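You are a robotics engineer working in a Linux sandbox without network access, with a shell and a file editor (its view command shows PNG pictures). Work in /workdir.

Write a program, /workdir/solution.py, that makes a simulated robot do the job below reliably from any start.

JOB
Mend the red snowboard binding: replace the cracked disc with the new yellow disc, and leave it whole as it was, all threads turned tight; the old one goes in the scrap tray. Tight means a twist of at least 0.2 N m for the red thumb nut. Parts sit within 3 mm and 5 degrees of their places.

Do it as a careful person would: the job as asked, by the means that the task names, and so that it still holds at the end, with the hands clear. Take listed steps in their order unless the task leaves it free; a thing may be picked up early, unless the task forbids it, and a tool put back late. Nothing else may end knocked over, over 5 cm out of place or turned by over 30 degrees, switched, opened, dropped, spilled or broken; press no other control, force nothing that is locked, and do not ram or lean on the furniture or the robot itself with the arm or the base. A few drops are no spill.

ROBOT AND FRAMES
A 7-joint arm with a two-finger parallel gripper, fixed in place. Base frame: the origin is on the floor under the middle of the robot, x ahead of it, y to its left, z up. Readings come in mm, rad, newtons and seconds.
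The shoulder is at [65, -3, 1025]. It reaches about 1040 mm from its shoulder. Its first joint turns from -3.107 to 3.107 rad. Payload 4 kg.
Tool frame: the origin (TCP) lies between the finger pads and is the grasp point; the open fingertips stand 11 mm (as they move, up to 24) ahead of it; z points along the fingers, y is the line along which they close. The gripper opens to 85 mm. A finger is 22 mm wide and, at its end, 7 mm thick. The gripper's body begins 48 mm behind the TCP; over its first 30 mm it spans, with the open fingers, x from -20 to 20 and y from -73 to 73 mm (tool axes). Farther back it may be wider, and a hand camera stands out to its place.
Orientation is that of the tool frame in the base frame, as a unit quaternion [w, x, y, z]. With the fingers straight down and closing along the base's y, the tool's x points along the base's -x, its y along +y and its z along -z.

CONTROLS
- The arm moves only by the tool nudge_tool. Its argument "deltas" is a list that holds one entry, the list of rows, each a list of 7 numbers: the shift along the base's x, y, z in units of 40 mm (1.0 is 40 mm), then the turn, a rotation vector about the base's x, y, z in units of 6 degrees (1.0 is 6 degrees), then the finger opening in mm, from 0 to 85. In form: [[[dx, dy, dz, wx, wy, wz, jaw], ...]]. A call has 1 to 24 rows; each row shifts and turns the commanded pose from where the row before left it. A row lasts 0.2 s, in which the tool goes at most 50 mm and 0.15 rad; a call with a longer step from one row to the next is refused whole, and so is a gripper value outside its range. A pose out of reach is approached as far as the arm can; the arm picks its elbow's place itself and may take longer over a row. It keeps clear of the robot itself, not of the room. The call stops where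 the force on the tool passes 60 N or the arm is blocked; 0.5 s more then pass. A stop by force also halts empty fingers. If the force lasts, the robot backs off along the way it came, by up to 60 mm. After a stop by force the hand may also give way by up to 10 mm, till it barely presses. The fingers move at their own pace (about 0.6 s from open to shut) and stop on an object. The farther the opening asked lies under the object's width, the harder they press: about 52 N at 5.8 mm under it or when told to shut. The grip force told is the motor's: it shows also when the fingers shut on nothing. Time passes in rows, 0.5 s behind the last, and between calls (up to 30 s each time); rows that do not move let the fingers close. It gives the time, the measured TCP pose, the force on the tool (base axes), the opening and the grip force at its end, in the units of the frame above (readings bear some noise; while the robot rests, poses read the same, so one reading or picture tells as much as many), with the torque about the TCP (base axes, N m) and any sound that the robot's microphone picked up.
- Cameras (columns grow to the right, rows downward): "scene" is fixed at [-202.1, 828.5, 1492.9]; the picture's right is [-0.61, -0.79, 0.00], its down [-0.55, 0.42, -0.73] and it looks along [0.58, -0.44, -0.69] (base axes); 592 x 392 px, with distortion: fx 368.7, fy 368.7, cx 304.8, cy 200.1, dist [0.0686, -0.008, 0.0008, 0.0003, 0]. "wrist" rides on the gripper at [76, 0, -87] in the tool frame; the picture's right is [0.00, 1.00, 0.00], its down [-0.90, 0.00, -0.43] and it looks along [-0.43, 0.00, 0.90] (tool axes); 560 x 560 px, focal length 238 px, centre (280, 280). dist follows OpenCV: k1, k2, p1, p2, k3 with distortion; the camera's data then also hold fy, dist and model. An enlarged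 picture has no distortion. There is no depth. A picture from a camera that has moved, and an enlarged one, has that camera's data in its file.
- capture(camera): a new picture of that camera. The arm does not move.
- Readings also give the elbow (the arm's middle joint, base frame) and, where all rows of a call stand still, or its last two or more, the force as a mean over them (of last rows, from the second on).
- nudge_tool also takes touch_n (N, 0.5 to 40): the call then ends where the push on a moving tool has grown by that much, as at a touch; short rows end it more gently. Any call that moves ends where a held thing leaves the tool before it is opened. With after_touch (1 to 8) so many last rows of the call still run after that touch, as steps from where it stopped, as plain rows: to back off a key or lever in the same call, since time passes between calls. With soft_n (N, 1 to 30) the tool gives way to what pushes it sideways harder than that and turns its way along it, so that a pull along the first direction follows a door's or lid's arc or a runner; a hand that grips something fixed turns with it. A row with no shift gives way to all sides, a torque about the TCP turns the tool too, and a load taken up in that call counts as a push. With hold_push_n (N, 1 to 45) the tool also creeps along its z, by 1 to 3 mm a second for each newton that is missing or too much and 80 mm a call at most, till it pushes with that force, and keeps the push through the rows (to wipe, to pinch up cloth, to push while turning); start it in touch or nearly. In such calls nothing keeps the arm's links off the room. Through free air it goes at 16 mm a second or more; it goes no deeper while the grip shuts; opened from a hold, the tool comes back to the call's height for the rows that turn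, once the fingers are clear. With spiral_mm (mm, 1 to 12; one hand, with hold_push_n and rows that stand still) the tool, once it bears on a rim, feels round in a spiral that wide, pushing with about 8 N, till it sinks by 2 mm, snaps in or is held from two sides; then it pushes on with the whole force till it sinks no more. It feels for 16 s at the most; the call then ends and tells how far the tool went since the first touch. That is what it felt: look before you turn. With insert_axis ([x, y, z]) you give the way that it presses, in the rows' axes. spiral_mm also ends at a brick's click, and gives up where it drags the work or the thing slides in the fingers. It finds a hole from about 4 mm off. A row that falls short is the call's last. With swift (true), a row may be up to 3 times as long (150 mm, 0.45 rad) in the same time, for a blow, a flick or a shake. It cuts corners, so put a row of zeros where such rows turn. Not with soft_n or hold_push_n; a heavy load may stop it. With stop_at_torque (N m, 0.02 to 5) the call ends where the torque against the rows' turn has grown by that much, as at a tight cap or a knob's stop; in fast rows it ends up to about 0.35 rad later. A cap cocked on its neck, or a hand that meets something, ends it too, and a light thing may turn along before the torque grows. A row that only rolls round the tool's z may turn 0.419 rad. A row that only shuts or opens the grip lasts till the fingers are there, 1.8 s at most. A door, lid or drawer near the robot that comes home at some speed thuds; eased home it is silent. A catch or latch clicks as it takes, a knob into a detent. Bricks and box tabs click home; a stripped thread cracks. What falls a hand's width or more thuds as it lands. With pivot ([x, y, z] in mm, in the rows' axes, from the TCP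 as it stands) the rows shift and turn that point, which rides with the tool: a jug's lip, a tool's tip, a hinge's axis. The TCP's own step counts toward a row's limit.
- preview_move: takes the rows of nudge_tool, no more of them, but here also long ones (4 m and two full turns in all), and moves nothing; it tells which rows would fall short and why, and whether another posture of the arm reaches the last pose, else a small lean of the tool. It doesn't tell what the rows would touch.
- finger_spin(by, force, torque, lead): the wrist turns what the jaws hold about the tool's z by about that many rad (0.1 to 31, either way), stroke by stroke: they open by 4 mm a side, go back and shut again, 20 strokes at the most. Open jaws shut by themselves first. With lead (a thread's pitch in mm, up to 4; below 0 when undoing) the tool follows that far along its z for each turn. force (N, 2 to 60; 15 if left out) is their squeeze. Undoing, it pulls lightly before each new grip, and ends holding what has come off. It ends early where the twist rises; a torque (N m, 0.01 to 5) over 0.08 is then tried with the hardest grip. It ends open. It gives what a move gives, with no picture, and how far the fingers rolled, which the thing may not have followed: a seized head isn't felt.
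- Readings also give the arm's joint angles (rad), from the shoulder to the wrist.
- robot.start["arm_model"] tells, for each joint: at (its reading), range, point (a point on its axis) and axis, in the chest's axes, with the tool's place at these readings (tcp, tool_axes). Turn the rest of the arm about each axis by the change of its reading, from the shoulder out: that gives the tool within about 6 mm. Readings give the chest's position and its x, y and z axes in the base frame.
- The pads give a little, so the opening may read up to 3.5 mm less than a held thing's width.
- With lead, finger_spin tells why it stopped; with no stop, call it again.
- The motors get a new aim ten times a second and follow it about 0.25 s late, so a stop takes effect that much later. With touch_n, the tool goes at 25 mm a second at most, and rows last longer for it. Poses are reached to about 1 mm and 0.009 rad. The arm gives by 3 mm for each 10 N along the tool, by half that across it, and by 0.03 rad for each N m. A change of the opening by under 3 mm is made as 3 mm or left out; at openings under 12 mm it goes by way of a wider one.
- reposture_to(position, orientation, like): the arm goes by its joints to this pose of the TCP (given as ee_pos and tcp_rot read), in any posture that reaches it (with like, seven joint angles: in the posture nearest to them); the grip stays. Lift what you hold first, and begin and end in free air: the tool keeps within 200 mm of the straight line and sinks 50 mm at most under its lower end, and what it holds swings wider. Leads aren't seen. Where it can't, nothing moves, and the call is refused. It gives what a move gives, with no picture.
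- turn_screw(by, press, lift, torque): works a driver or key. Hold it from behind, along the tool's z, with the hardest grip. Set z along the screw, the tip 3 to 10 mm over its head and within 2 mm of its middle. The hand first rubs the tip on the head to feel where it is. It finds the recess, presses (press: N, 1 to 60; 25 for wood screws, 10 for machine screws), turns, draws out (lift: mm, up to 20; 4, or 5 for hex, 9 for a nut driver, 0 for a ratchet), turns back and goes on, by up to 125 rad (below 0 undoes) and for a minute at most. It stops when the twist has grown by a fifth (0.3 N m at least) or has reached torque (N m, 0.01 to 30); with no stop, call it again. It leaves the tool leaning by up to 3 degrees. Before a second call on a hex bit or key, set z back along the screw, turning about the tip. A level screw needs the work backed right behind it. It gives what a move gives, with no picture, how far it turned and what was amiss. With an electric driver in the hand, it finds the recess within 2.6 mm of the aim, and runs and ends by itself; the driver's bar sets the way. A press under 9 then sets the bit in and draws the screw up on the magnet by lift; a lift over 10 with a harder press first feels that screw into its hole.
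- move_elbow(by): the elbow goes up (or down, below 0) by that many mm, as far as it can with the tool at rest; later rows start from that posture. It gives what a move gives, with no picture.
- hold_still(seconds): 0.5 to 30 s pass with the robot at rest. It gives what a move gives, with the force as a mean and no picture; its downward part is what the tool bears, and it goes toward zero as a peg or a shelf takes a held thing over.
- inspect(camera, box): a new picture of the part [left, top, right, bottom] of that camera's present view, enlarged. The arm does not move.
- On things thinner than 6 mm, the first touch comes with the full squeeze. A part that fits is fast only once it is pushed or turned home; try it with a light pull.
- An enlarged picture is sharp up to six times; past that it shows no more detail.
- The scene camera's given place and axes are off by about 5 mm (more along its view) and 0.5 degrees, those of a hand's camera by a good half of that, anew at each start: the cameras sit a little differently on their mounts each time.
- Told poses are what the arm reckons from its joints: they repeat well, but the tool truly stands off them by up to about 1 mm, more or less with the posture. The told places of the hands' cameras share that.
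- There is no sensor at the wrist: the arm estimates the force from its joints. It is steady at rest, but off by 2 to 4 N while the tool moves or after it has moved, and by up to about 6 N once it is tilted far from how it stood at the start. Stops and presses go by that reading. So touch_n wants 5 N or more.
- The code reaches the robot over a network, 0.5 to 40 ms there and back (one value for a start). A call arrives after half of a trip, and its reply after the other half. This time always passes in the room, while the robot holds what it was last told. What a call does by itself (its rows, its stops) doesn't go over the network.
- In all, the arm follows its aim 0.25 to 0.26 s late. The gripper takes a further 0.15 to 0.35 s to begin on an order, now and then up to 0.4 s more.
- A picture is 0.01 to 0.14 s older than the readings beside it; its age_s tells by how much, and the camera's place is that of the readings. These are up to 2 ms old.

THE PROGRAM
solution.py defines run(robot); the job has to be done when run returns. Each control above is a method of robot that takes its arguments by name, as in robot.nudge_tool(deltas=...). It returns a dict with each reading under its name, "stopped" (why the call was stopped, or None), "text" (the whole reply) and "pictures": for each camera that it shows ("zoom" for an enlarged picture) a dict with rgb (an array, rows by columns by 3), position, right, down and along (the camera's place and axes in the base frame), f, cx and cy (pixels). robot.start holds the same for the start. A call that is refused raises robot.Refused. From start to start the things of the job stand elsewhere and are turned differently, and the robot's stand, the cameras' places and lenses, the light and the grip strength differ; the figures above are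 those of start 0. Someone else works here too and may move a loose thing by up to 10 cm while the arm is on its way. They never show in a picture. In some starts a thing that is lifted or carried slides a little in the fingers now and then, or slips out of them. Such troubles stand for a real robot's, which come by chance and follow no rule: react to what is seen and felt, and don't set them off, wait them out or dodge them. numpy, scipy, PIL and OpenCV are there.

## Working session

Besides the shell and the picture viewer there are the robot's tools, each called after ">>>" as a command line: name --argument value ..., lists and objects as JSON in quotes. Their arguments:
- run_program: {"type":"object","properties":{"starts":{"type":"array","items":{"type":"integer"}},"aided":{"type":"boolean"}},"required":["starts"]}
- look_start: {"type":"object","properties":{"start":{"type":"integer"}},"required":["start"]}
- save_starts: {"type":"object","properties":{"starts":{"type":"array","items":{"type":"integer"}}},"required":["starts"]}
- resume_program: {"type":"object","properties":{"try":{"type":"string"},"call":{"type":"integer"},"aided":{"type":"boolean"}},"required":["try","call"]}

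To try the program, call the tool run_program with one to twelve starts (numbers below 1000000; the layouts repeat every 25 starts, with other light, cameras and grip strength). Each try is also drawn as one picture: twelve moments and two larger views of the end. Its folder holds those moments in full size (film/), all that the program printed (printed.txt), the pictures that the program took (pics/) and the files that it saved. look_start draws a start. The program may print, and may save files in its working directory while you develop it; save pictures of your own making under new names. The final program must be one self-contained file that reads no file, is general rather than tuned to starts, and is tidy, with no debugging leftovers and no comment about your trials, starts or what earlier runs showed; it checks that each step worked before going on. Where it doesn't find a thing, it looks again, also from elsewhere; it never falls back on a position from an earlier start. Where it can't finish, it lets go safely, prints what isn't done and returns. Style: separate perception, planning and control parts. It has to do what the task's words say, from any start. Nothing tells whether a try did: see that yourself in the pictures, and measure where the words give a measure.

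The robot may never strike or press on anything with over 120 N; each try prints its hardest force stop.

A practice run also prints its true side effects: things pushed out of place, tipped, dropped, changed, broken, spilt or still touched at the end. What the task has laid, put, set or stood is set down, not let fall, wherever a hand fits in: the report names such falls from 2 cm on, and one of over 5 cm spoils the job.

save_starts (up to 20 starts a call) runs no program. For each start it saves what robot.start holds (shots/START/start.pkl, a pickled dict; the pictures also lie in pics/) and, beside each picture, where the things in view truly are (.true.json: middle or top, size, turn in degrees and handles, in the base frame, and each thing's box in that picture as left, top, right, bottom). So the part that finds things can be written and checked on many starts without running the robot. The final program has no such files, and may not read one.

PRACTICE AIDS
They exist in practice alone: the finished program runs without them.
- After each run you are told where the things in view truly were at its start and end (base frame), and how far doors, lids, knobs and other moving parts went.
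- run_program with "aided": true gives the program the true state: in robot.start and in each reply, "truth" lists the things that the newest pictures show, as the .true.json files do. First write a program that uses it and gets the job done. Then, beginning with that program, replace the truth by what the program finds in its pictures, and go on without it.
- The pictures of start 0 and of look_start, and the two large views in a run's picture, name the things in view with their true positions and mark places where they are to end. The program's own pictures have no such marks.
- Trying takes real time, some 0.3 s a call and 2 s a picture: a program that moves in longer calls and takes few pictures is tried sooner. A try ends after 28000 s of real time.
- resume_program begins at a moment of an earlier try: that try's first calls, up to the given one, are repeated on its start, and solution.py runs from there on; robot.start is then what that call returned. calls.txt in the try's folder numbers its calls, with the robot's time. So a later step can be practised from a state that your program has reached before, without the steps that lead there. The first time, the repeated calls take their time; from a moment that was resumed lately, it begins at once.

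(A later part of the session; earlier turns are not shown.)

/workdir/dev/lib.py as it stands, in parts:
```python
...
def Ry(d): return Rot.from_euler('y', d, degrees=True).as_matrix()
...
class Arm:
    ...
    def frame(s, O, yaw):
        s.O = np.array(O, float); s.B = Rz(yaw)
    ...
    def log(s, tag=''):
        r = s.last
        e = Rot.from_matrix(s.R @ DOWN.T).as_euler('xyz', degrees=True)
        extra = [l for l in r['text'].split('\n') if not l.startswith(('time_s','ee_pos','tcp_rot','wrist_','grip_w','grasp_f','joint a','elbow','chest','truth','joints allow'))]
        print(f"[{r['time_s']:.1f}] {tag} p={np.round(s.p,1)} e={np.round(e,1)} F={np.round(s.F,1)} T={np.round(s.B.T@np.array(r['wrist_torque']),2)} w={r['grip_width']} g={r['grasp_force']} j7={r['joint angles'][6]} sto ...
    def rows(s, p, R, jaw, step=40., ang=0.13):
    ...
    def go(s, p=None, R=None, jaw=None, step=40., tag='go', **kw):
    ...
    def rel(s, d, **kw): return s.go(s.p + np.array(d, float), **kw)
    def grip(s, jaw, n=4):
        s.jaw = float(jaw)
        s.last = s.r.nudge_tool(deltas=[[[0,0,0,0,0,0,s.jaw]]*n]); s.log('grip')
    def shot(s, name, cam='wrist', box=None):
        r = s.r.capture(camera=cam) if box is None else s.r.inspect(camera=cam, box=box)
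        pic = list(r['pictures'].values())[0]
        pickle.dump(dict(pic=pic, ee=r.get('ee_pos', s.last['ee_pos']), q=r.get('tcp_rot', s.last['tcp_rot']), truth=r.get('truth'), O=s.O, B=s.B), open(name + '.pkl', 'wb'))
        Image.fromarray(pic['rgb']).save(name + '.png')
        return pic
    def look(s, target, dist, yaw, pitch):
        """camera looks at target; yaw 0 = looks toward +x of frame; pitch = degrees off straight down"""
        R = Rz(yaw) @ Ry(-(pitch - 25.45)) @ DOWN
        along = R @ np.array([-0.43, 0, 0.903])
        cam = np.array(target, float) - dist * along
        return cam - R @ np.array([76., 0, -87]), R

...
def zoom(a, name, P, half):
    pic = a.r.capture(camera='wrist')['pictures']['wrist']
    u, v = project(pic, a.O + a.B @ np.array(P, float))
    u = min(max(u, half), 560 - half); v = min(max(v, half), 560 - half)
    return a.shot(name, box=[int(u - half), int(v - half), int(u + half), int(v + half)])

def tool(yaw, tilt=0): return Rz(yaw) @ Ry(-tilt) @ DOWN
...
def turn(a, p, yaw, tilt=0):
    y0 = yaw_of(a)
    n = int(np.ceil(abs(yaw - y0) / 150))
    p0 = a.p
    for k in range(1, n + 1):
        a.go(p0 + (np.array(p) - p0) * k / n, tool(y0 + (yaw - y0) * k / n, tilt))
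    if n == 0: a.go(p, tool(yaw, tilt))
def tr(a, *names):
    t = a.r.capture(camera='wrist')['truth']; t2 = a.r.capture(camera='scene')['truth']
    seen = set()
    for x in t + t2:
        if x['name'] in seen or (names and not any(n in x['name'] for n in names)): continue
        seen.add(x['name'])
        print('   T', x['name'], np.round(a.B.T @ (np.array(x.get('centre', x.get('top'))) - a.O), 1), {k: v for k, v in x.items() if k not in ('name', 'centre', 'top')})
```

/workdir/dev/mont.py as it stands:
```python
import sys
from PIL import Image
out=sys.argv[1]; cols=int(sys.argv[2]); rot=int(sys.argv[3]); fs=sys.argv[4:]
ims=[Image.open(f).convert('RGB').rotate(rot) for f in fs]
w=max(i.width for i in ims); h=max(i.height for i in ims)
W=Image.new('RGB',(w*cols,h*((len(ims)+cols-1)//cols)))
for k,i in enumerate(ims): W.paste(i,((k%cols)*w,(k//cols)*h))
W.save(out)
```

>>> resume_program --try "004_start0" --call 101 --aided true

```text
start 0: the program ran to its end; ended at 102 s after 29 calls; force stops 0; side effects: bind red back is still touched; picture: runs/005_start0/film.png
truly, at the start (base frame, mm): red baseplate middle [452.0, 353.0, 788.0], turned -45.0 degrees; yellow disc middle [465.0, 607.0, 748.0], turned -120.0 degrees; red-striped footbed middle [452.0, 353.0, 792.0], turned -45.0 degrees; red highback middle [497.0, 398.0, 849.0], turned -45.0 degrees; red strap middle [424.0, 325.0, 829.0], turned -45.0 degrees; cracked disc middle [449.0, 350.0, 781.0], turned -45.0 degrees; bind scrap top [113.0, 580.0, 744.0], turned -45.0 degrees; scrap tray middle [113.0, 580.0, 752.0], turned -45.0 degrees
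truly, at the end (base frame, mm): red baseplate middle [452.0, 353.0, 788.0], turned -45.0 degrees; yellow disc middle [465.0, 607.0, 748.0], turned -120.0 degrees; red-striped footbed middle [452.0, 353.0, 792.0], turned -45.0 degrees; red highback middle [495.0, 395.0, 876.0], turned -45.0 degrees; red strap middle [293.0, 435.0, 814.0], turned -45.0 degrees; cracked disc middle [449.0, 350.0, 781.0], turned -45.0 degrees; bind scrap top [113.0, 580.0, 744.0], turned -45.0 degrees; leaflet middle [618.0, 708.0, 873.0], turned -47.0 degrees; blue highback middle [723.0, 172.0, 849.0], turned -45.0 degrees; blue strap middle [651.0, 99.0, 829.0], turned -45.0 degrees; blue-striped footbed middle [678.0, 127.0, 792.0], turned -45.0 degrees; blue baseplate middle [678.0, 127.0, 788.0], turned -45.0 degrees; green disc middle [675.0, 124.0, 781.0], turned -45.0 degrees
 tool changed by as much as was asked; the commanded pose now lies on the row's line, as far along as the tool got stopped in row 1: the force on the tool changed by as much as was asked; the commanded pose now lies on the row's line, as far along as the tool got
   T red strap [-50.2 169.  816. ] {'size': [132.0, 44.0, 77.0], 'yaw': -45.0, 'tilt': 1, 'foot_top_z': [777.0, 856.0]}
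[84.4] grip p=[-50.2 170.  848.9] e=[  0.1   0.3 -90. ] F=[-0.1 -1.1  2.1] T=[ 0.16  0.04 -0.08] w=61.9 g=0.1 j7=1.03 stop=None mean force: [0.79, -0.93, 2.05]
   T red strap [-50.2 170.4 814. ] {'size': [132.0, 44.0, 77.0], 'yaw': -45.0, 'tilt': 3, 'foot_top_z': [772.0, 856.0]}
[85.7] go p=[-50.1 169.9 960.1] e=[  0.2  -0.2 -90. ] F=[-0.9 -0.1  0.8] T=[-0.02 -0.05  0.04] w=61.9 g=0.0 j7=1.079 stop=None 
[88.2] go p=[107.8   4.5 959.8] e=[-11.6   0.2 -90.1] F=[-0.8  0.7  0.4] T=[-0.26 -0.02 -0.02] w=40.0 g=0.1 j7=1.576 stop=None out of reach, approached as far as the arm can: row 6 (row 6: joint 6 at its end (1 is at the shoulder); short by 6.0 mm and 0.0 rad)
[89.9] go p=[ 98.4   0.4 897.8] e=[-12.1  -0.  -90.1] F=[-2.6  0.5  0.8] T=[ 0.05 -0.36 -0.03] w=40.0 g=0.0 j7=1.515 stop=None 
[93.0] grip p=[100.6   0.6 895.7] e=[-10.4   0.  -90. ] F=[ 3.8  0.3 -0.1] T=[ 0.11 -1.17 -0.1 ] w=8.6 g=51.5 j7=1.504 stop=None mean force: [-0.78, -0.96, 0.87]
[94.1] go p=[101.3  -0.1 905. ] e=[-10.8  -0.3 -90. ] F=[5.2 0.1 2.1] T=[-0.05 -0.86 -0.11] w=8.6 g=51.5 j7=1.513 stop=None heard: pop
[95.0] go p=[101.5   0.1 905. ] e=[-10.8  -0.3 -90. ] F=[ 4.2 -0.1 -1.6] T=[-0.07 -1.02 -0.12] w=8.6 g=52.1 j7=1.511 stop=None 
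[96.7] go p=[ 98.6   0.2 906.5] e=[-12.7  -0.3 -89.9] F=[-1.3 -2.   3. ] T=[ 0.09  0.28 -0.14] w=8.3 g=52.5 j7=1.524 stop=None 
[97.6] go p=[ 98.9   0.1 908.3] e=[-12.3  -0.3 -90.1] F=[-1.5 -0.8 -0.2] T=[-0.03 -0.07 -0.22] w=8.3 g=51.6 j7=1.522 stop=None 
[98.5] go p=[ 99.2  -0.2 911.7] e=[-12.3  -0.3 -90.1] F=[-1.   0.1 -1.1] T=[-0.15  0.06 -0.2 ] w=8.3 g=51.6 j7=1.524 stop=None 
[99.6] go p=[ 99.1   0.2 914.3] e=[-12.3  -0.3 -90.1] F=[-0.4 -0.6  0.1] T=[ 0.01  0.08 -0.16] w=8.3 g=51.9 j7=1.525 stop=None 
[100.5] go p=[ 99.2   0.1 916.9] e=[-12.3  -0.3 -90.1] F=[-0.7 -0.4 -0.1] T=[ 0.03  0.03 -0.15] w=8.3 g=51.8 j7=1.527 stop=None 
[101.4] go p=[ 99.2  -0.1 920.5] e=[-12.3  -0.3 -90.1] F=[-0.4 -1.2 -0.3] T=[ 0.17  0.06 -0.13] w=8.3 g=52.1 j7=1.529 stop=None 
   T red highback [ 64.3  -0.7 876. ] {'size': [129.0, 76.0, 119.0], 'yaw': -45.0, 'tilt': 3, 'foot_top_z': [814.0, 937.0]}
```

```bash
cd /workdir; cat > dev/ba.py <<'EOF'
import numpy as np, pickle, cv2, sys, glob
from scipy.spatial.transform import Rotation as Rot
from scipy.optimize import least_squares
np.set_printoptions(suppress=True, precision=3, linewidth=200)
def qR(q): return Rot.from_quat([q[1], q[2], q[3], q[0]]).as_matrix()
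def load(f):
    d = pickle.load(open(f,'rb')); p = d['pic']
    d['C'] = np.stack([p['right'], p['down'], p['along']], 1); d['c'] = np.array(p['position'])
    u,_,vt = np.linalg.svd(d['C']); d['C'] = u@vt
    return d
def feats(d):
    g = cv2.cvtColor(d['pic']['rgb'], cv2.COLOR_RGB2GRAY)
    m = np.full(g.shape, 255, np.uint8); m[410:] = 0
    m[305:, :200] = 0; m[305:, 350:] = 0
    s = cv2.SIFT_create(contrastThreshold=0.008, enable_precise_upscale=True)
    k, de = s.detectAndCompute(g, m)
    return np.array([x.pt for x in k]), de, np.array([x.size for x in k])
def rays(d, uv, off=0.5):
    p = d['pic']; r = np.c_[(uv[:,0]+off-p['cx'])/p['f'], (uv[:,1]+off-p['cy'])/p['f'], np.ones(len(uv))]
    return r/np.linalg.norm(r,axis=1,keepdims=True)
def pairs(D):
    F = [feats(d) for d in D]; out=[]
    for i in range(len(D)):
        for j in range(i):
            ms = cv2.BFMatcher().knnMatch(F[i][1], F[j][1], k=2)
            ms = [m for m,n in ms if m.distance < .8*n.distance]
            if not ms: continue
            a = rays(D[i], F[i][0][[m.queryIdx for m in ms]]); b = rays(D[j], F[j][0][[m.trainIdx for m in ms]])
            sz = F[i][2][[m.queryIdx for m in ms]]
            e = epi(D[i]['C'],D[i]['c'],D[j]['C'],D[j]['c'],a,b)
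            k = (abs(e) < 6) & (sz<12)
            if k.sum()>5: out.append((i,j,a[k],b[k]))
    return out
def epi(Ci,ci,Cj,cj,a,b):
    A=a@Ci.T; B=b@Cj.T; t=cj-ci; t=t/np.linalg.norm(t)
    n1=np.cross(t,A); n2=np.cross(t,B)
    return 237.5*np.sum(n1*B,1)/np.sqrt((n1**2).sum(1)+(n2**2).sum(1))
def pose(d,x):
    return d['C']@Rot.from_rotvec(x[3:6]/200).as_matrix(), d['c']+d['C']@x[:3]
if __name__ == '__main__':
    D = [load(f'runs/004_start0/v{k}.pkl') for k in range(14)]
    P = pairs(D); print(len(P), sum(len(p[2]) for p in P))
    def res(x):
        T=[pose(d,x) for d in D]
        return np.concatenate([epi(*T[i],*T[j],a,b) for i,j,a,b in P])
    s = least_squares(res, np.zeros(6), loss='cauchy', f_scale=.3)
    print(s.x, np.median(abs(res(np.zeros(6)))), np.median(abs(s.fun)))
    print(np.sqrt(np.diag(np.linalg.inv(s.jac.T@s.jac)))*.3)
    def res2(x):
        T=[pose(d,x[:6]+x[6+6*k:12+6*k]) for k,d in enumerate(D)]
        return np.concatenate([epi(*T[i],*T[j],a,b) for i,j,a,b in P]+[x[6:]*.5])
    s2 = least_squares(res2, np.r_[s.x,np.zeros(6*len(D))], loss='cauchy', f_scale=.3)
    print(s2.x.reshape(-1,6), np.median(abs(s2.fun)))
EOF
time python3 dev/ba.py
```

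```text
80 3341
[ 2.297 -0.165 -0.98  -0.368 -0.213 -0.093] 0.7988834824465334 0.19441304735812034
[0.073 0.115 0.627 0.056 0.041 0.054]
[[ 2.319 -0.104 -0.274 -0.255 -0.2   -0.122]
 [ 0.185 -0.107  0.209 -0.138 -0.183 -0.018]
 [-0.302  0.048 -0.101 -0.09  -0.005 -0.029]
 [ 0.038  0.119 -0.196  0.076 -0.071  0.086]
 [ 0.102  0.068 -0.373  0.11  -0.067  0.059]
 [-0.699  0.235 -0.117 -0.092  0.194  0.114]
 [ 0.2   -0.067  0.033 -0.104 -0.017  0.028]
 [ 0.079 -0.029  0.125 -0.143  0.07  -0.136]
 [ 0.235 -0.071  0.178 -0.018 -0.076  0.054]
 [-0.381 -0.044  0.276  0.219  0.189  0.045]
 [-0.162 -0.517  0.145 -0.057 -0.008 -0.007]
 [-0.176  0.13  -0.503 -0.001  0.259  0.152]
 [ 0.217  0.129 -0.057  0.202 -0.057 -0.127]
 [ 0.06  -0.214  0.2    0.016 -0.083 -0.168]
 [ 0.105  0.125 -0.039  0.05  -0.089 -0.063]] 0.16791557046337902
real	0m5.722s
user	0m7.665s
sys	0m0.224s
```

```bash
cd /workdir; cat > dev/meas.py <<'EOF'
import sys; sys.path.insert(0,'/workdir/dev')
from ba import *
X0 = np.array([2.31,-0.13,-0.6,-0.3,-0.2,-0.11])
O = np.array([449.,350.,0]); B = Rot.from_euler('z',45,degrees=True).as_matrix()
def view(f, x=X0, O=O, B=B):
    d = load(f); C,c = pose(d,x); d['C']=B.T@C; d['c']=B.T@(c-O); return d
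def proj(d,P):
    q=(np.asarray(P,float)-d['c'])@d['C']; p=d['pic']
    return np.stack([p['cx']+p['f']*q[...,0]/q[...,2]-.5, p['cy']+p['f']*q[...,1]/q[...,2]-.5],-1)
def ortho(d, ax, val, r0, r1, s=6, grid=10, gamma=0.7):
    """plane ax=val; r0 horizontal range, r1 vertical range (drawn upward)"""
    o=[k for k in range(3) if k!=ax]
    a=r0[0]+(np.arange(int((r0[1]-r0[0])*s))+.5)/s; b=r1[1]-(np.arange(int((r1[1]-r1[0])*s))+.5)/s
    A,Bb=np.meshgrid(a,b); P=np.zeros(A.shape+(3,)); P[...,ax]=val; P[...,o[0]]=A; P[...,o[1]]=Bb
    uv=proj(d,P).astype(np.float32)
    im=cv2.remap(d['pic']['rgb'],uv[...,0],uv[...,1],cv2.INTER_CUBIC)
    im=(255*(im/255.)**gamma).astype(np.uint8)
    ov=im.copy()
    for g in range(int(np.ceil(r0[0]/grid))*grid,int(r0[1])+1,grid):
        u=int(round((g-r0[0])*s-.5)); cv2.line(ov,(u,0),(u,im.shape[0]),(0,255,0),1)
    for g in range(int(np.ceil(r1[0]/grid))*grid,int(r1[1])+1,grid):
        v=int(round((r1[1]-g)*s-.5)); cv2.line(ov,(0,v),(im.shape[1],v),(0,255,0),1)
    im=cv2.addWeighted(im,.72,ov,.28,0)
    for g in range(int(np.ceil(r0[0]/grid))*grid,int(r0[1])+1,grid):
        cv2.putText(im,str(g),(int((g-r0[0])*s)-10,12),0,.4,(255,255,0),1)
    for g in range(int(np.ceil(r1[0]/grid))*grid,int(r1[1])+1,grid):
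        cv2.putText(im,str(g),(0,int((r1[1]-g)*s)+4),0,.4,(255,255,0),1)
    return im
def save(ims, f='/workdir/pics/m.png', vert=True):
    if vert:
        w=max(i.shape[1] for i in ims); im=np.vstack([np.pad(i,((0,2),(0,w-i.shape[1]),(0,0))) for i in ims])
    else:
        h=max(i.shape[0] for i in ims); im=np.hstack([np.pad(i,((0,h-i.shape[0]),(0,2),(0,0))) for i in ims])
    cv2.imwrite(f,im[...,::-1])
def tri(Ci,ci,Cj,cj,a,b):
    A=a@Ci.T; Bv=b@Cj.T; t=cj-ci; ab=(A*Bv).sum(1); ta=A@t; tb=Bv@t
    s=(ta-ab*tb)/(1-ab**2); u=(ab*ta-tb)/(1-ab**2)
    p=ci+s[:,None]*A; q=cj+u[:,None]*Bv
    return (p+q)/2, np.linalg.norm(p-q,axis=1), np.degrees(np.arccos(ab))
EOF
cat > /tmp/t.py <<'EOF'
import sys; sys.path.insert(0,'/workdir/dev')
from meas import *
D=[view(f'runs/004_start0/v{k}.pkl') for k in range(14)]
P=pairs(D); pts=[]
for i,j,a,b in P:
    p,e,an=tri(D[i]['C'],D[i]['c'],D[j]['C'],D[j]['c'],a,b); pts.append(p[(e<.8)&(an>10)])
pts=np.vstack(pts)
k=(abs(pts[:,0])<90)&(pts[:,2]>760)&(pts[:,2]<800)&(abs(pts[:,1])>75)
q=pts[k]
for y in range(-260,340,20):
    m=(q[:,1]>=y)&(q[:,1]<y+20)
    if m.any(): print(y,m.sum(),np.median(q[m,2]).round(1))
k=(pts[:,0]>120)&(pts[:,0]<250)&(pts[:,2]>730)&(pts[:,2]<745); print('table',k.sum(),np.median(pts[k,2]))
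v=view('runs/004_start0/v13z.pkl'); print(v['c'])
save([ortho(v,1,69,(-100,115),(765,875),s=6), ortho(v,1,0,(-100,115),(785,915),s=6)])
EOF
python3 /tmp/t.py
```

```text
-260 26 775.2
-220 1 772.5
-200 164 773.5
-180 133 773.4
-160 307 773.6
-140 109 773.3
-100 6 776.3
80 7 774.1
100 4 773.7
120 1 773.3
140 1 779.4
160 1 773.7
200 1 775.4
220 8 779.6
table 15 741.4407888339256
[  2.591 324.334 898.192]
```

View /workdir/pics/m.png

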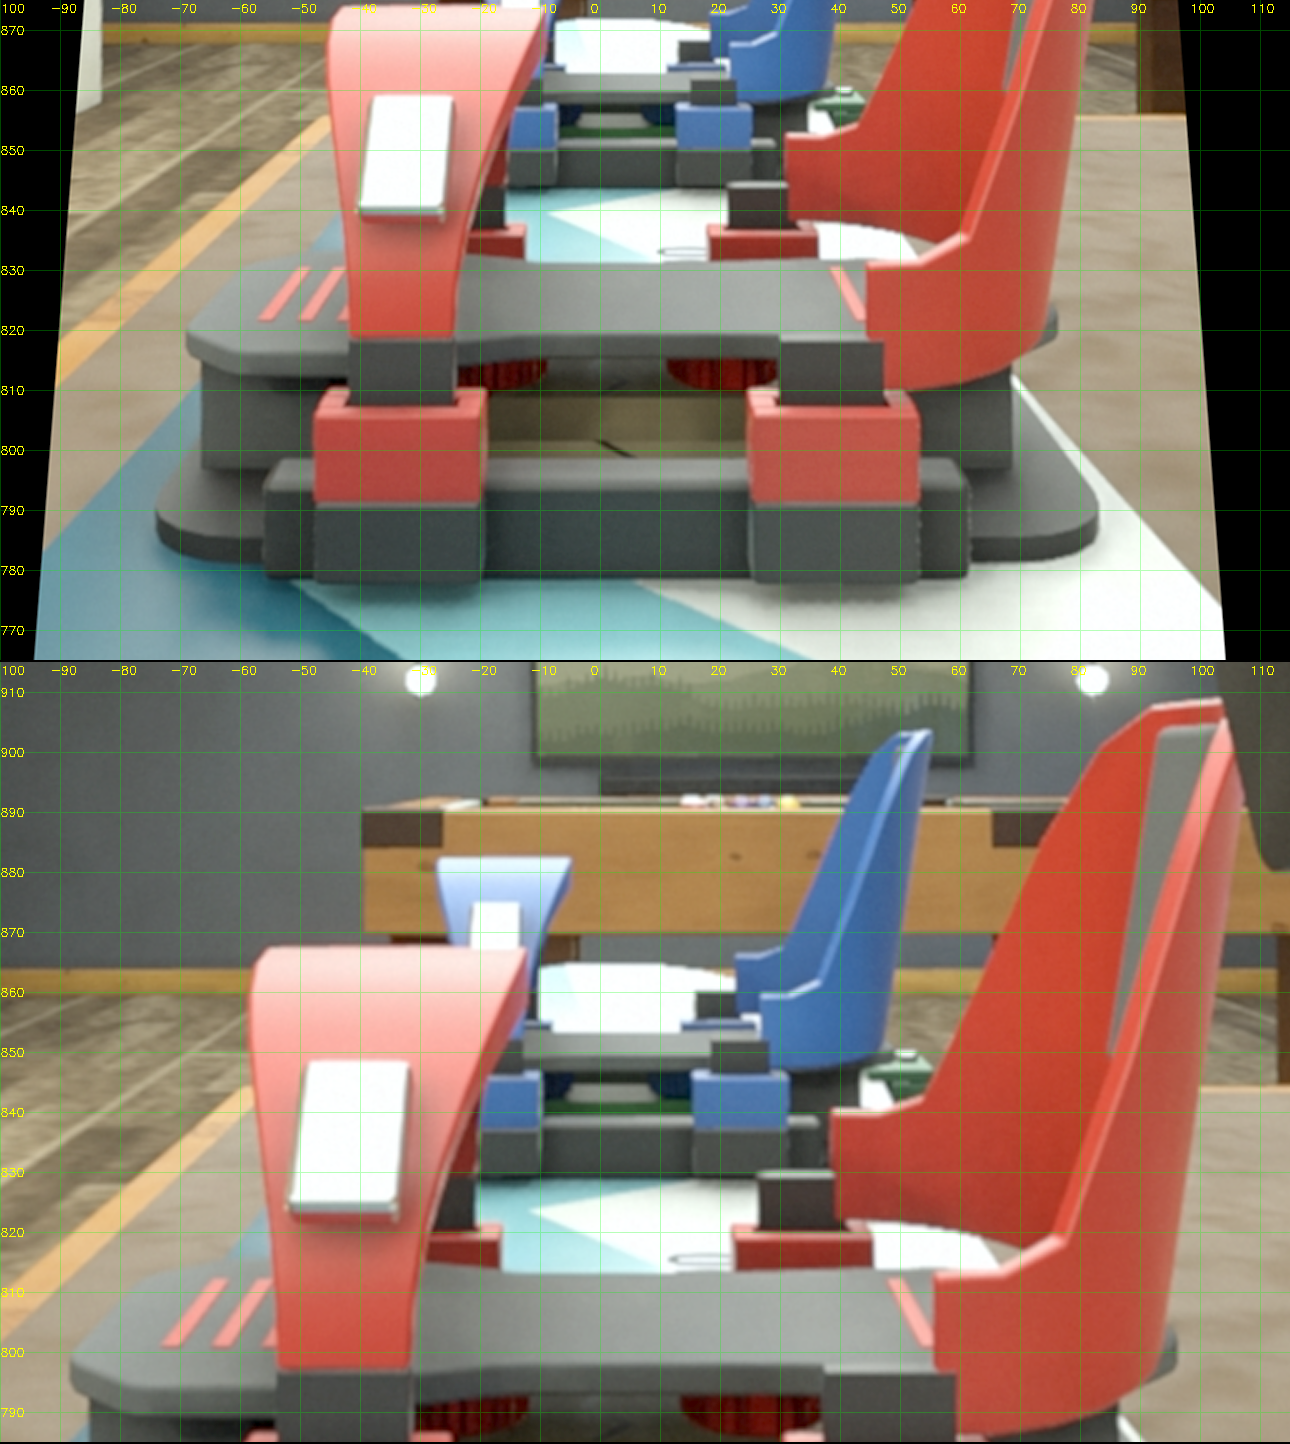

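```bash
cd /workdir; python3 - <<'EOF'
s=open('dev/lib.py').read()
s=s.replace("stop={r['stopped']} {' | '.join(extra)[:400]}","{' | '.join(extra)[:200]}")
open('dev/lib.py','w').write(s)
EOF
cat > dev/e1.py <<'EOF'
def run(robot):
    a = Arm(robot)
    a.frame([449, 350, 0], 45)   # x toward the heel, y toward the nose
    a.go([-50, 50, 1050], tool(-60))
    a.go([-35,0,960], tool(270), jaw=62)
    a.go([-35,0,862], tool(270))
    a.grip(0, 4)
    a.rel([0,0,25], step=3)
    a.go([-35,0,930], tool(270))
    a.go([-60,-160,930], tool(270))
    a.go([-60,-160,853], tool(270))
    a.go([-60,-160,838], tool(270), touch_n=6)
    a.grip(62, 4)
    tr(a,'red strap')
    a.go([-60,-160,960], tool(270))
    Rh = Ry(9) @ tool(270)
    a.go([108,0,945], Rh, jaw=35)
    a.go([100.6,0,897], Rh, step=15)
    a.grip(0, 4)
    a.shot('h2')
    a.rel([0,0,25], step=3)
    tr(a,'red highback')
    a.go([90,0,950], Rh)
    a.go([80,-160,950], Rh)
    a.shot('h_scene','scene',[240,90,340,190])
    a.go([80,-160,890], Rh)
    a.go([80,-160,870], Rh, touch_n=6)
    a.grip(14, 4); tr(a,'red highback')
    a.grip(30, 4); tr(a,'red highback')
    a.grip(50, 4); tr(a,'red highback')
    a.grip(85, 4); tr(a,'red highback')
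    a.shot('h3')
    a.rel([0,0,70], step=15); tr(a,'red highback')
    a.shot('h4')
    a.shot('h_scene2','scene',[240,90,340,190])
EOF
cat dev/lib.py dev/e1.py > solution.py
```

```text
(no output)
```

>>> run_program --starts '[0]' --aided true

```text
start 0: the program ran to its end; ended at 39 s after 43 calls; force stops 0; side effects: none; picture: runs/006_start0/film.png
truly, at the start (base frame, mm): red baseplate middle [452.0, 353.0, 788.0], turned -45.0 degrees; yellow disc middle [465.0, 607.0, 748.0], turned -120.0 degrees; red-striped footbed middle [452.0, 353.0, 792.0], turned -45.0 degrees; red highback middle [497.0, 398.0, 849.0], turned -45.0 degrees; red strap middle [424.0, 325.0, 829.0], turned -45.0 degrees; cracked disc middle [449.0, 350.0, 781.0], turned -45.0 degrees; bind scrap top [113.0, 580.0, 744.0], turned -45.0 degrees; scrap tray middle [113.0, 580.0, 752.0], turned -45.0 degrees
truly, at the end (base frame, mm): red baseplate middle [452.0, 353.0, 788.0], turned -45.0 degrees; yellow disc middle [465.0, 607.0, 748.0], turned -120.0 degrees; red-striped footbed middle [452.0, 353.0, 792.0], turned -45.0 degrees; red highback middle [610.0, 280.0, 800.0], turned -48.0 degrees; red strap middle [520.0, 194.0, 811.0], turned -45.0 degrees; cracked disc middle [449.0, 350.0, 781.0], turned -45.0 degrees; bind scrap top [113.0, 580.0, 744.0], turned -45.0 degrees; blue highback middle [723.0, 172.0, 849.0], turned -45.0 degrees; blue strap middle [651.0, 99.0, 829.0], turned -45.0 degrees; blue thumb nut middle [693.0, 141.0, 794.0], turned -45.0 degrees; blue-striped footbed middle [678.0, 127.0, 792.0], turned -45.0 degrees; blue baseplate middle [678.0, 127.0, 788.0], turned -45.0 degrees; green disc middle [675.0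, 124.0, 781.0], turned -45.0 degrees; leaflet middle [618.0, 708.0, 873.0], turned -47.0 degrees
4] e=[ -8.7  -0.  -90.1] F=[-1.1 -0.7  1.4] T=[ 0.05 -0.22  0.03] w=35.3 g=0.2 j7=1.67 
[22.2] grip p=[100.3  -1.  896.6] e=[ -8.8  -0.  -90.1] F=[-3.  -0.6  1.5] T=[ 0.01 -0.08  0.01] w=8.3 g=52.0 j7=1.67 mean force: [-1.25, -2.03, 1.33]
[24.8] go p=[100.8  -1.  922.2] e=[ -8.7  -0.  -90.1] F=[-1.7  0.  -0.1] T=[-0.16 -0.33  0.04] w=8.3 g=51.9 j7=1.667 heard: pop
   T red highback [ 68.6   0.7 875. ] {'size': [129.0, 76.0, 119.0], 'yaw': -45.0, 'tilt': 0, 'foot_top_z': [815.0, 934.0]}
[25.5] go p=[ 89.2   0.2 947.9] e=[ -9.3  -0.1 -89.9] F=[-1.1  0.1 -0.9] T=[-0.13 -0.14  0.23] w=8.3 g=52.1 j7=1.663 
[27.1] go p=[  80.7 -159.7  951.1] e=[ -9.2   0.  -90. ] F=[-0.7  0.4  1. ] T=[-0.01 -0.01 -0.03] w=8.3 g=52.3 j7=1.897 
[28.1] go p=[  80.1 -161.   890.1] e=[ -8.5  -0.1 -90. ] F=[-1.7  0.1  0.6] T=[-0.2  -0.07 -0.15] w=8.3 g=51.6 j7=1.915 
[29.7] go p=[  80.1 -159.2  878.1] e=[ -9.2  -0.1 -90. ] F=[-0.2  0.1  0.2] T=[-0.07  0.14 -0.08] w=8.3 g=51.8 j7=1.909 stopped in row 1: the force on the tool changed by as much as was asked; the commanded pose now lies on the row's line, as far along as the tool got
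[31.4] grip p=[  80.2 -160.1  878.4] e=[ -9.2  -0.1 -90. ] F=[-0.1  0.6 -0.3] T=[-0.18  0.11 -0.09] w=14.4 g=0.1 j7=1.909 mean force: [-0.43, 0.25, -0.11]
   T red highback [  26.9 -161.2  820. ] {'size': [129.0, 76.0, 119.0], 'yaw': -48.0, 'tilt': 22, 'foot_top_z': [749.0, 890.0]}
[33.1] grip p=[  80.2 -160.2  878.4] e=[ -9.2  -0.1 -90. ] F=[-0.1  0.5 -0.2] T=[-0.17  0.11 -0.09] w=30.2 g=0.0 j7=1.909 mean force: [-0.41, 0.26, -0.2]
   T red highback [  31.1 -161.2  820. ] {'size': [129.0, 76.0, 119.0], 'yaw': -48.0, 'tilt': 27, 'foot_top_z': [748.0, 891.0]}
[34.9] grip p=[  80.1 -160.2  878.4] e=[ -9.2  -0.1 -90. ] F=[-0.1  0.4 -0.2] T=[-0.16  0.12 -0.09] w=50.4 g=0.0 j7=1.909 mean force: [-0.43, 0.22, -0.17]
   T red highback [  64.3 -161.9  800. ] {'size': [129.0, 76.0, 119.0], 'yaw': -48.0, 'tilt': 81, 'foot_top_z': [751.0, 849.0]}
[37.3] grip p=[  80.1 -160.2  878.4] e=[ -9.2  -0.1 -90. ] F=[-0.3  0.4 -0.1] T=[-0.16  0.1  -0.09] w=85.3 g=0.0 j7=1.909 mean force: [-0.45, 0.17, -0.15]
   T red highback [  64.3 -163.3  800. ] {'size': [129.0, 76.0, 119.0], 'yaw': -48.0, 'tilt': 81, 'foot_top_z': [750.0, 850.0]}
[39.1] go p=[  79.4 -160.4  948. ] e=[ -9.2  -0.1 -90. ] F=[-0.6  0.  -0.3] T=[-0.11  0.11 -0.08] w=85.3 g=0.0 j7=1.904 
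   T red highback [  64.3 -163.3  800. ] {'size': [129.0, 76.0, 119.0], 'yaw': -48.0, 'tilt': 81, 'foot_top_z': [750.0, 850.0]}
```

```bash
cd /workdir/runs/006_start0; cut -c1-200 printed.txt; python3 ../../dev/mont.py /workdir/pics/m.png 3 0 h2.png h4.png h_scene2.png
```

```text
[1.9] go p=[ -50.3   50.2 1049.8] e=[ -0.1  -0.1 -59.9] F=[-1.2  0.5  0.8] T=[-0.23 -0.21  0.02] w=85.3 g=0.0 j7=2.061 
[4.2] go p=[-34.8  -0.7 960.6] e=[  0.   -0.1 -90. ] F=[-0.8  1.2  1. ] T=[-0.19 -0.04 -0.07] w=62.3 g=0.0 j7=1.703 
[5.3] go p=[-34.3   0.4 861.3] e=[  0.   -0.1 -90. ] F=[-1.3 -0.8  0.4] T=[ 0.18 -0.25 -0.07] w=62.3 g=0.0 j7=1.726 
[7.2] grip p=[-34.6   0.8 861.3] e=[ -0.1   0.2 -89.9] F=[-0.6 -0.4  0.7] T=[ 0.16 -0.19 -0.12] w=43.6 g=52.0 j7=1.731 mean force: [-0.03, -0.71, 0.65]
[9.5] go p=[-34.4   0.7 886.6] e=[  0.    0.3 -89.9] F=[-1.8  0.6 -0.7] T=[-0.   -0.35 -0.25] w=43.6 g=51.4 j7=1.721 heard: pop
[10.4] go p=[-35.7  -0.5 930.5] e=[ -0.1   0.2 -89.9] F=[-0.1 -0.6 -0.3] T=[ 0.07  0.03 -0.02] w=43.6 g=51.3 j7=1.709 
[11.9] go p=[ -59.3 -159.8  929.6] e=[  0.   -0.4 -90.2] F=[-1.8 -0.1  0.7] T=[-0.01 -0.3  -0.02] w=43.6 g=50.9 j7=2.037 
[12.9] go p=[ -60.  -160.3  853. ] e=[  0.    0.  -90.2] F=[ 0.3  0.7 -0.8] T=[-0.02  0.09 -0.19] w=43.6 g=51.2 j7=2.075 
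[14.1] go p=[ -60.5 -159.7  843.4] e=[  0.    0.  -89.7] F=[0.2 0.1 1. ] T=[-0.12 -0.02 -0.17] w=43.6 g=51.9 j7=2.08 stopped in row 1: the force on the tool changed by as much as was asked; the comman
[15.8] grip p=[ -60.5 -159.7  843.4] e=[  0.    0.  -89.7] F=[-0.1  0.2  0.5] T=[-0.14 -0.01 -0.15] w=61.9 g=0.0 j7=2.082 mean force: [-0.16, 0.19, 0.55]
   T red strap [ -60.1 -160.5  811. ] {'size': [132.0, 44.0, 77.0], 'yaw': -45.0, 'tilt': 0, 'foot_top_z': [772.0, 849.0]}
[17.2] go p=[ -60.  -160.3  960.4] e=[  0.3  -0.1 -90.3] F=[-1.6  0.7  0.6] T=[-0.05 -0.28 -0.08] w=61.9 g=0.1 j7=2.032 
[19.0] go p=[107.8   1.2 945.1] e=[ -9.3   0.3 -90. ] F=[-1.3 -0.4  1.4] T=[ 0.01 -0.23 -0.02] w=35.3 g=0.1 j7=1.656 
[20.3] go p=[100.5  -0.1 896.4] e=[ -8.7  -0.  -90.1] F=[-1.1 -0.7  1.4] T=[ 0.05 -0.22  0.03] w=35.3 g=0.2 j7=1.67 
[22.2] grip p=[100.3  -1.  896.6] e=[ -8.8  -0.  -90.1] F=[-3.  -0.6  1.5] T=[ 0.01 -0.08  0.01] w=8.3 g=52.0 j7=1.67 mean force: [-1.25, -2.03, 1.33]
[24.8] go p=[100.8  -1.  922.2] e=[ -8.7  -0.  -90.1] F=[-1.7  0.  -0.1] T=[-0.16 -0.33  0.04] w=8.3 g=51.9 j7=1.667 heard: pop
   T red highback [ 68.6   0.7 875. ] {'size': [129.0, 76.0, 119.0], 'yaw': -45.0, 'tilt': 0, 'foot_top_z': [815.0, 934.0]}
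[25.5] go p=[ 89.2   0.2 947.9] e=[ -9.3  -0.1 -89.9] F=[-1.1  0.1 -0.9] T=[-0.13 -0.14  0.23] w=8.3 g=52.1 j7=1.663 
[27.1] go p=[  80.7 -159.7  951.1] e=[ -9.2   0.  -90. ] F=[-0.7  0.4  1. ] T=[-0.01 -0.01 -0.03] w=8.3 g=52.3 j7=1.897 
[28.1] go p=[  80.1 -161.   890.1] e=[ -8.5  -0.1 -90. ] F=[-1.7  0.1  0.6] T=[-0.2  -0.07 -0.15] w=8.3 g=51.6 j7=1.915 
[29.7] go p=[  80.1 -159.2  878.1] e=[ -9.2  -0.1 -90. ] F=[-0.2  0.1  0.2] T=[-0.07  0.14 -0.08] w=8.3 g=51.8 j7=1.909 stopped in row 1: the force on the tool changed by as much as was asked; the com
[31.4] grip p=[  80.2 -160.1  878.4] e=[ -9.2  -0.1 -90. ] F=[-0.1  0.6 -0.3] T=[-0.18  0.11 -0.09] w=14.4 g=0.1 j7=1.909 mean force: [-0.43, 0.25, -0.11]
   T red highback [  26.9 -161.2  820. ] {'size': [129.0, 76.0, 119.0], 'yaw': -48.0, 'tilt': 22, 'foot_top_z': [749.0, 890.0]}
[33.1] grip p=[  80.2 -160.2  878.4] e=[ -9.2  -0.1 -90. ] F=[-0.1  0.5 -0.2] T=[-0.17  0.11 -0.09] w=30.2 g=0.0 j7=1.909 mean force: [-0.41, 0.26, -0.2]
   T red highback [  31.1 -161.2  820. ] {'size': [129.0, 76.0, 119.0], 'yaw': -48.0, 'tilt': 27, 'foot_top_z': [748.0, 891.0]}
[34.9] grip p=[  80.1 -160.2  878.4] e=[ -9.2  -0.1 -90. ] F=[-0.1  0.4 -0.2] T=[-0.16  0.12 -0.09] w=50.4 g=0.0 j7=1.909 mean force: [-0.43, 0.22, -0.17]
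   T red highback [  64.3 -161.9  800. ] {'size': [129.0, 76.0, 119.0], 'yaw': -48.0, 'tilt': 81, 'foot_top_z': [751.0, 849.0]}
[37.3] grip p=[  80.1 -160.2  878.4] e=[ -9.2  -0.1 -90. ] F=[-0.3  0.4 -0.1] T=[-0.16  0.1  -0.09] w=85.3 g=0.0 j7=1.909 mean force: [-0.45, 0.17, -0.15]
   T red highback [  64.3 -163.3  800. ] {'size': [129.0, 76.0, 119.0], 'yaw': -48.0, 'tilt': 81, 'foot_top_z': [750.0, 850.0]}
[39.1] go p=[  79.4 -160.4  948. ] e=[ -9.2  -0.1 -90. ] F=[-0.6  0.  -0.3] T=[-0.11  0.11 -0.08] w=85.3 g=0.0 j7=1.904 
   T red highback [  64.3 -163.3  800. ] {'size': [129.0, 76.0, 119.0], 'yaw': -48.0, 'tilt': 81, 'foot_top_z': [750.0, 850.0]}
```

View /workdir/pics/m.png

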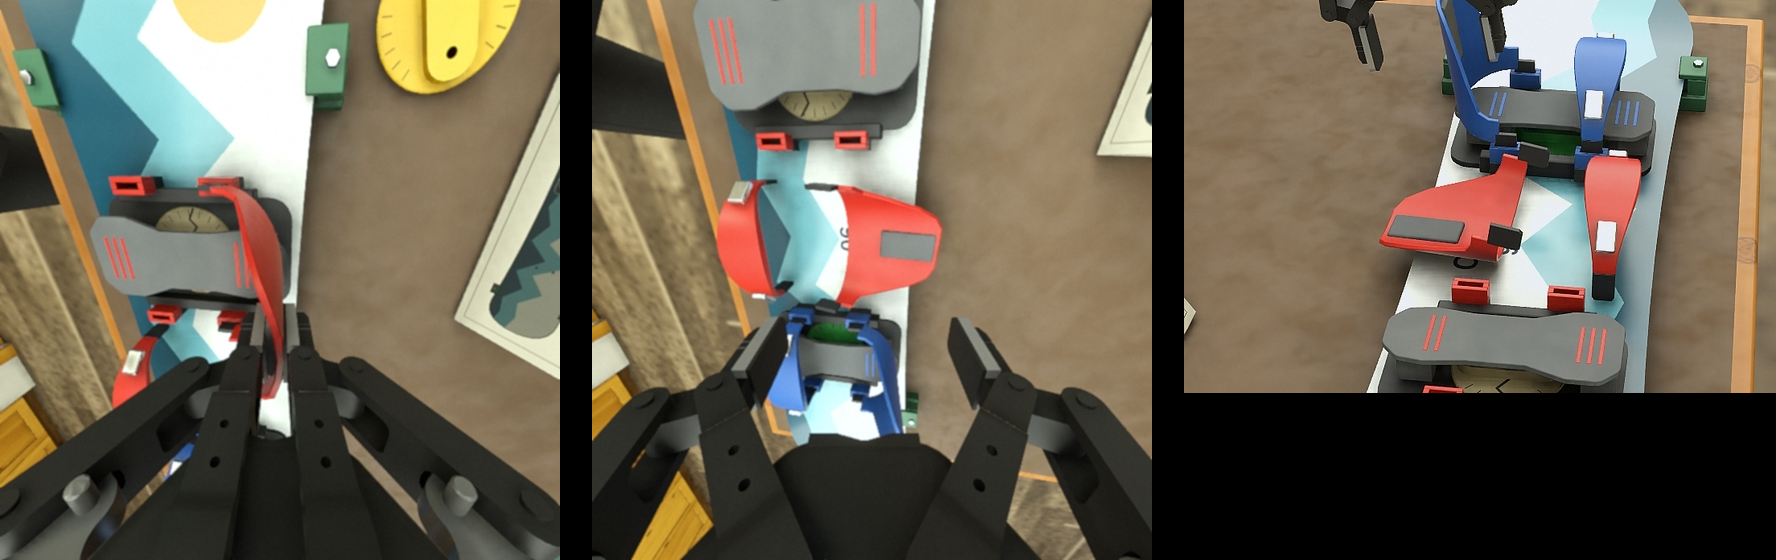

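```bash
cd /workdir; cat > /tmp/t.py <<'EOF'
import sys; sys.path.insert(0,'/workdir/dev')
from meas import *
v=view('runs/004_start0/v6.pkl'); w=view('runs/004_start0/v5.pkl')
a=ortho(v,2,773.5,(-190,200),(-330,350),s=1.5,grid=20)
b=ortho(w,2,773.5,(-190,200),(-330,350),s=1.5,grid=20)
save([a,b],vert=False)
EOF
python3 /tmp/t.py
```

```text
(no output)
```

View /workdir/pics/m.png

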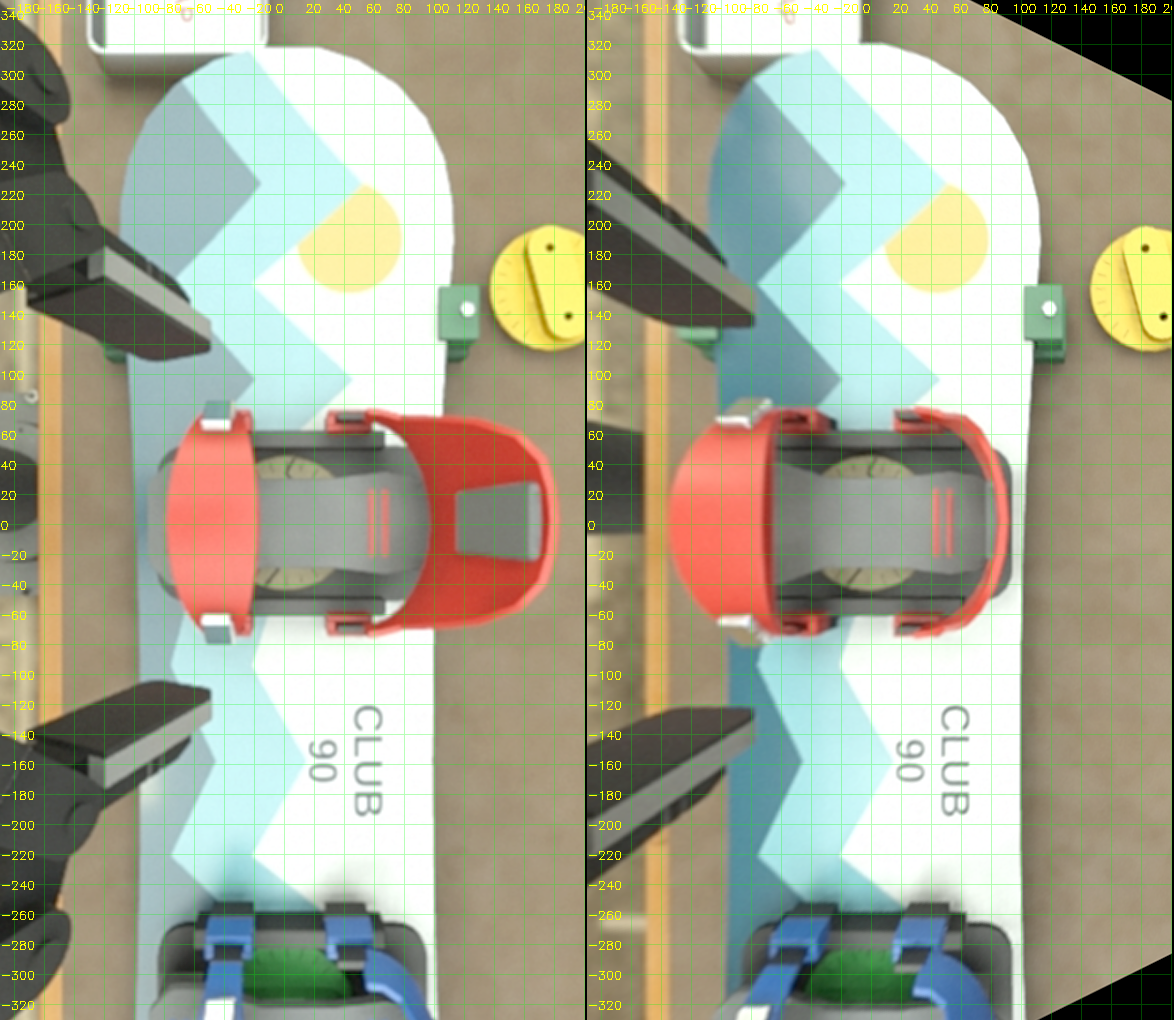

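```bash
cd /workdir; cat >> dev/lib.py <<'EOF'
def orbit(a, name, P, half, views, zsafe=960):
    for k, (yaw, pitch, dist) in enumerate(views):
        p, R = a.look(P, dist, yaw, pitch)
        a.quiet = True
        if a.p[2] < zsafe - 5: a.go([a.p[0], a.p[1], zsafe])
        turn(a, [p[0], p[1], max(p[2], zsafe)], yaw, pitch - 25.45)
        a.go(p, R); a.grip(a.jaw, 2)
        a.quiet = False
        zoom(a, f'{name}{k}', P, half)
    if a.p[2] < zsafe - 5: a.go([a.p[0], a.p[1], zsafe])
EOF
python3 - <<'EOF'
s=open('/workdir/dev/lib.py').read()
s=s.replace("        r = s.last\n        e =","        r = s.last\n        if getattr(s,'quiet',False) and not r['stopped']: return\n        e =")
s=s.replace("{' | '.join(extra)[:200]}","{' | '.join(x[:90] for x in extra)}")
open('/workdir/dev/lib.py','w').write(s)
EOF
cat > dev/e1.py <<'EOF'
def run(robot):
    a = Arm(robot); a.quiet=True
    a.frame([449, 350, 0], 45)   # x toward the heel, y toward the nose
    a.go([-50, 50, 1050], tool(-60))
    a.go([-35,0,960], tool(270), jaw=62)
    a.go([-35,0,862], tool(270))
    a.grip(0, 4)
    a.rel([0,0,25], step=3)
    a.go([-35,0,930], tool(270))
    a.go([50,-160,930], tool(270))
    a.go([50,-160,853], tool(270))
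    a.go([50,-160,838], tool(270), touch_n=6)
    a.grip(62, 4)
    a.go([50,-160,960], tool(270)); a.jaw=85
    orbit(a, 'strap', [50,-160,810], 100, [(180,25,250),(180,60,250),(135,45,250),(225,45,250)])
    orbit(a, 'hb', [70,0,850], 100, [(180,25,250),(270,60,250),(315,60,250),(45,60,250),(90,50,250)], 980)
    turn(a,[100,0,980],270); a.quiet=True
    Rh = Ry(9) @ tool(270)
    a.go([108,0,945], Rh, jaw=35)
    a.go([100.6,0,897], Rh, step=15)
    a.grip(0, 4)
    a.rel([0,0,25], step=3)
    a.go([90,0,950], Rh)
    a.go([-52,-160,950], Rh); a.quiet=False
    a.go([-52,-160,875], Rh)
    a.go([-52,-160,850], Rh, touch_n=6)
    a.grip(14, 4); tr(a,'red highback')
    a.grip(35, 4); tr(a,'red highback')
    a.rel([10,0,70], step=15); tr(a,'red highback')
    a.jaw=85
    orbit(a, 'hp', [-80,-160,820], 100, [(180,25,250),(180,60,250),(320,65,250),(135,50,250)])
    orbit(a, 'fb', [0,0,800], 110, [(180,25,230),(270,50,230),(90,25,230),(320,60,230)])
    turn(a,[0,0,930],180)
    a.go([10,0,900], tool(180), jaw=78)
    a.go([10,0,809], tool(180))
    a.shot('f0')
    a.grip(0,4)
    a.shot('f1')
    for i in range(3): a.rel([0,0,4], step=2)
    a.go([10,0,880], tool(180))
    a.shot('f2'); a.shot('f_scene','scene',[250,110,340,200])
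    a.go([10,135,880], tool(180))
    a.go([10,135,812], tool(180))
    a.go([10,135,790], tool(180), touch_n=6)
    a.grip(78,4); tr(a,'red-str')
    a.go([10,135,900], tool(180)); a.jaw=85
    orbit(a, 'nut', [0,0,790], 130, [(180,25,200),(270,50,200),(90,25,200),(320,60,200),(180,55,200)], 930)
EOF
cat dev/lib.py dev/e1.py > solution.py
```

```text
(no output)
```

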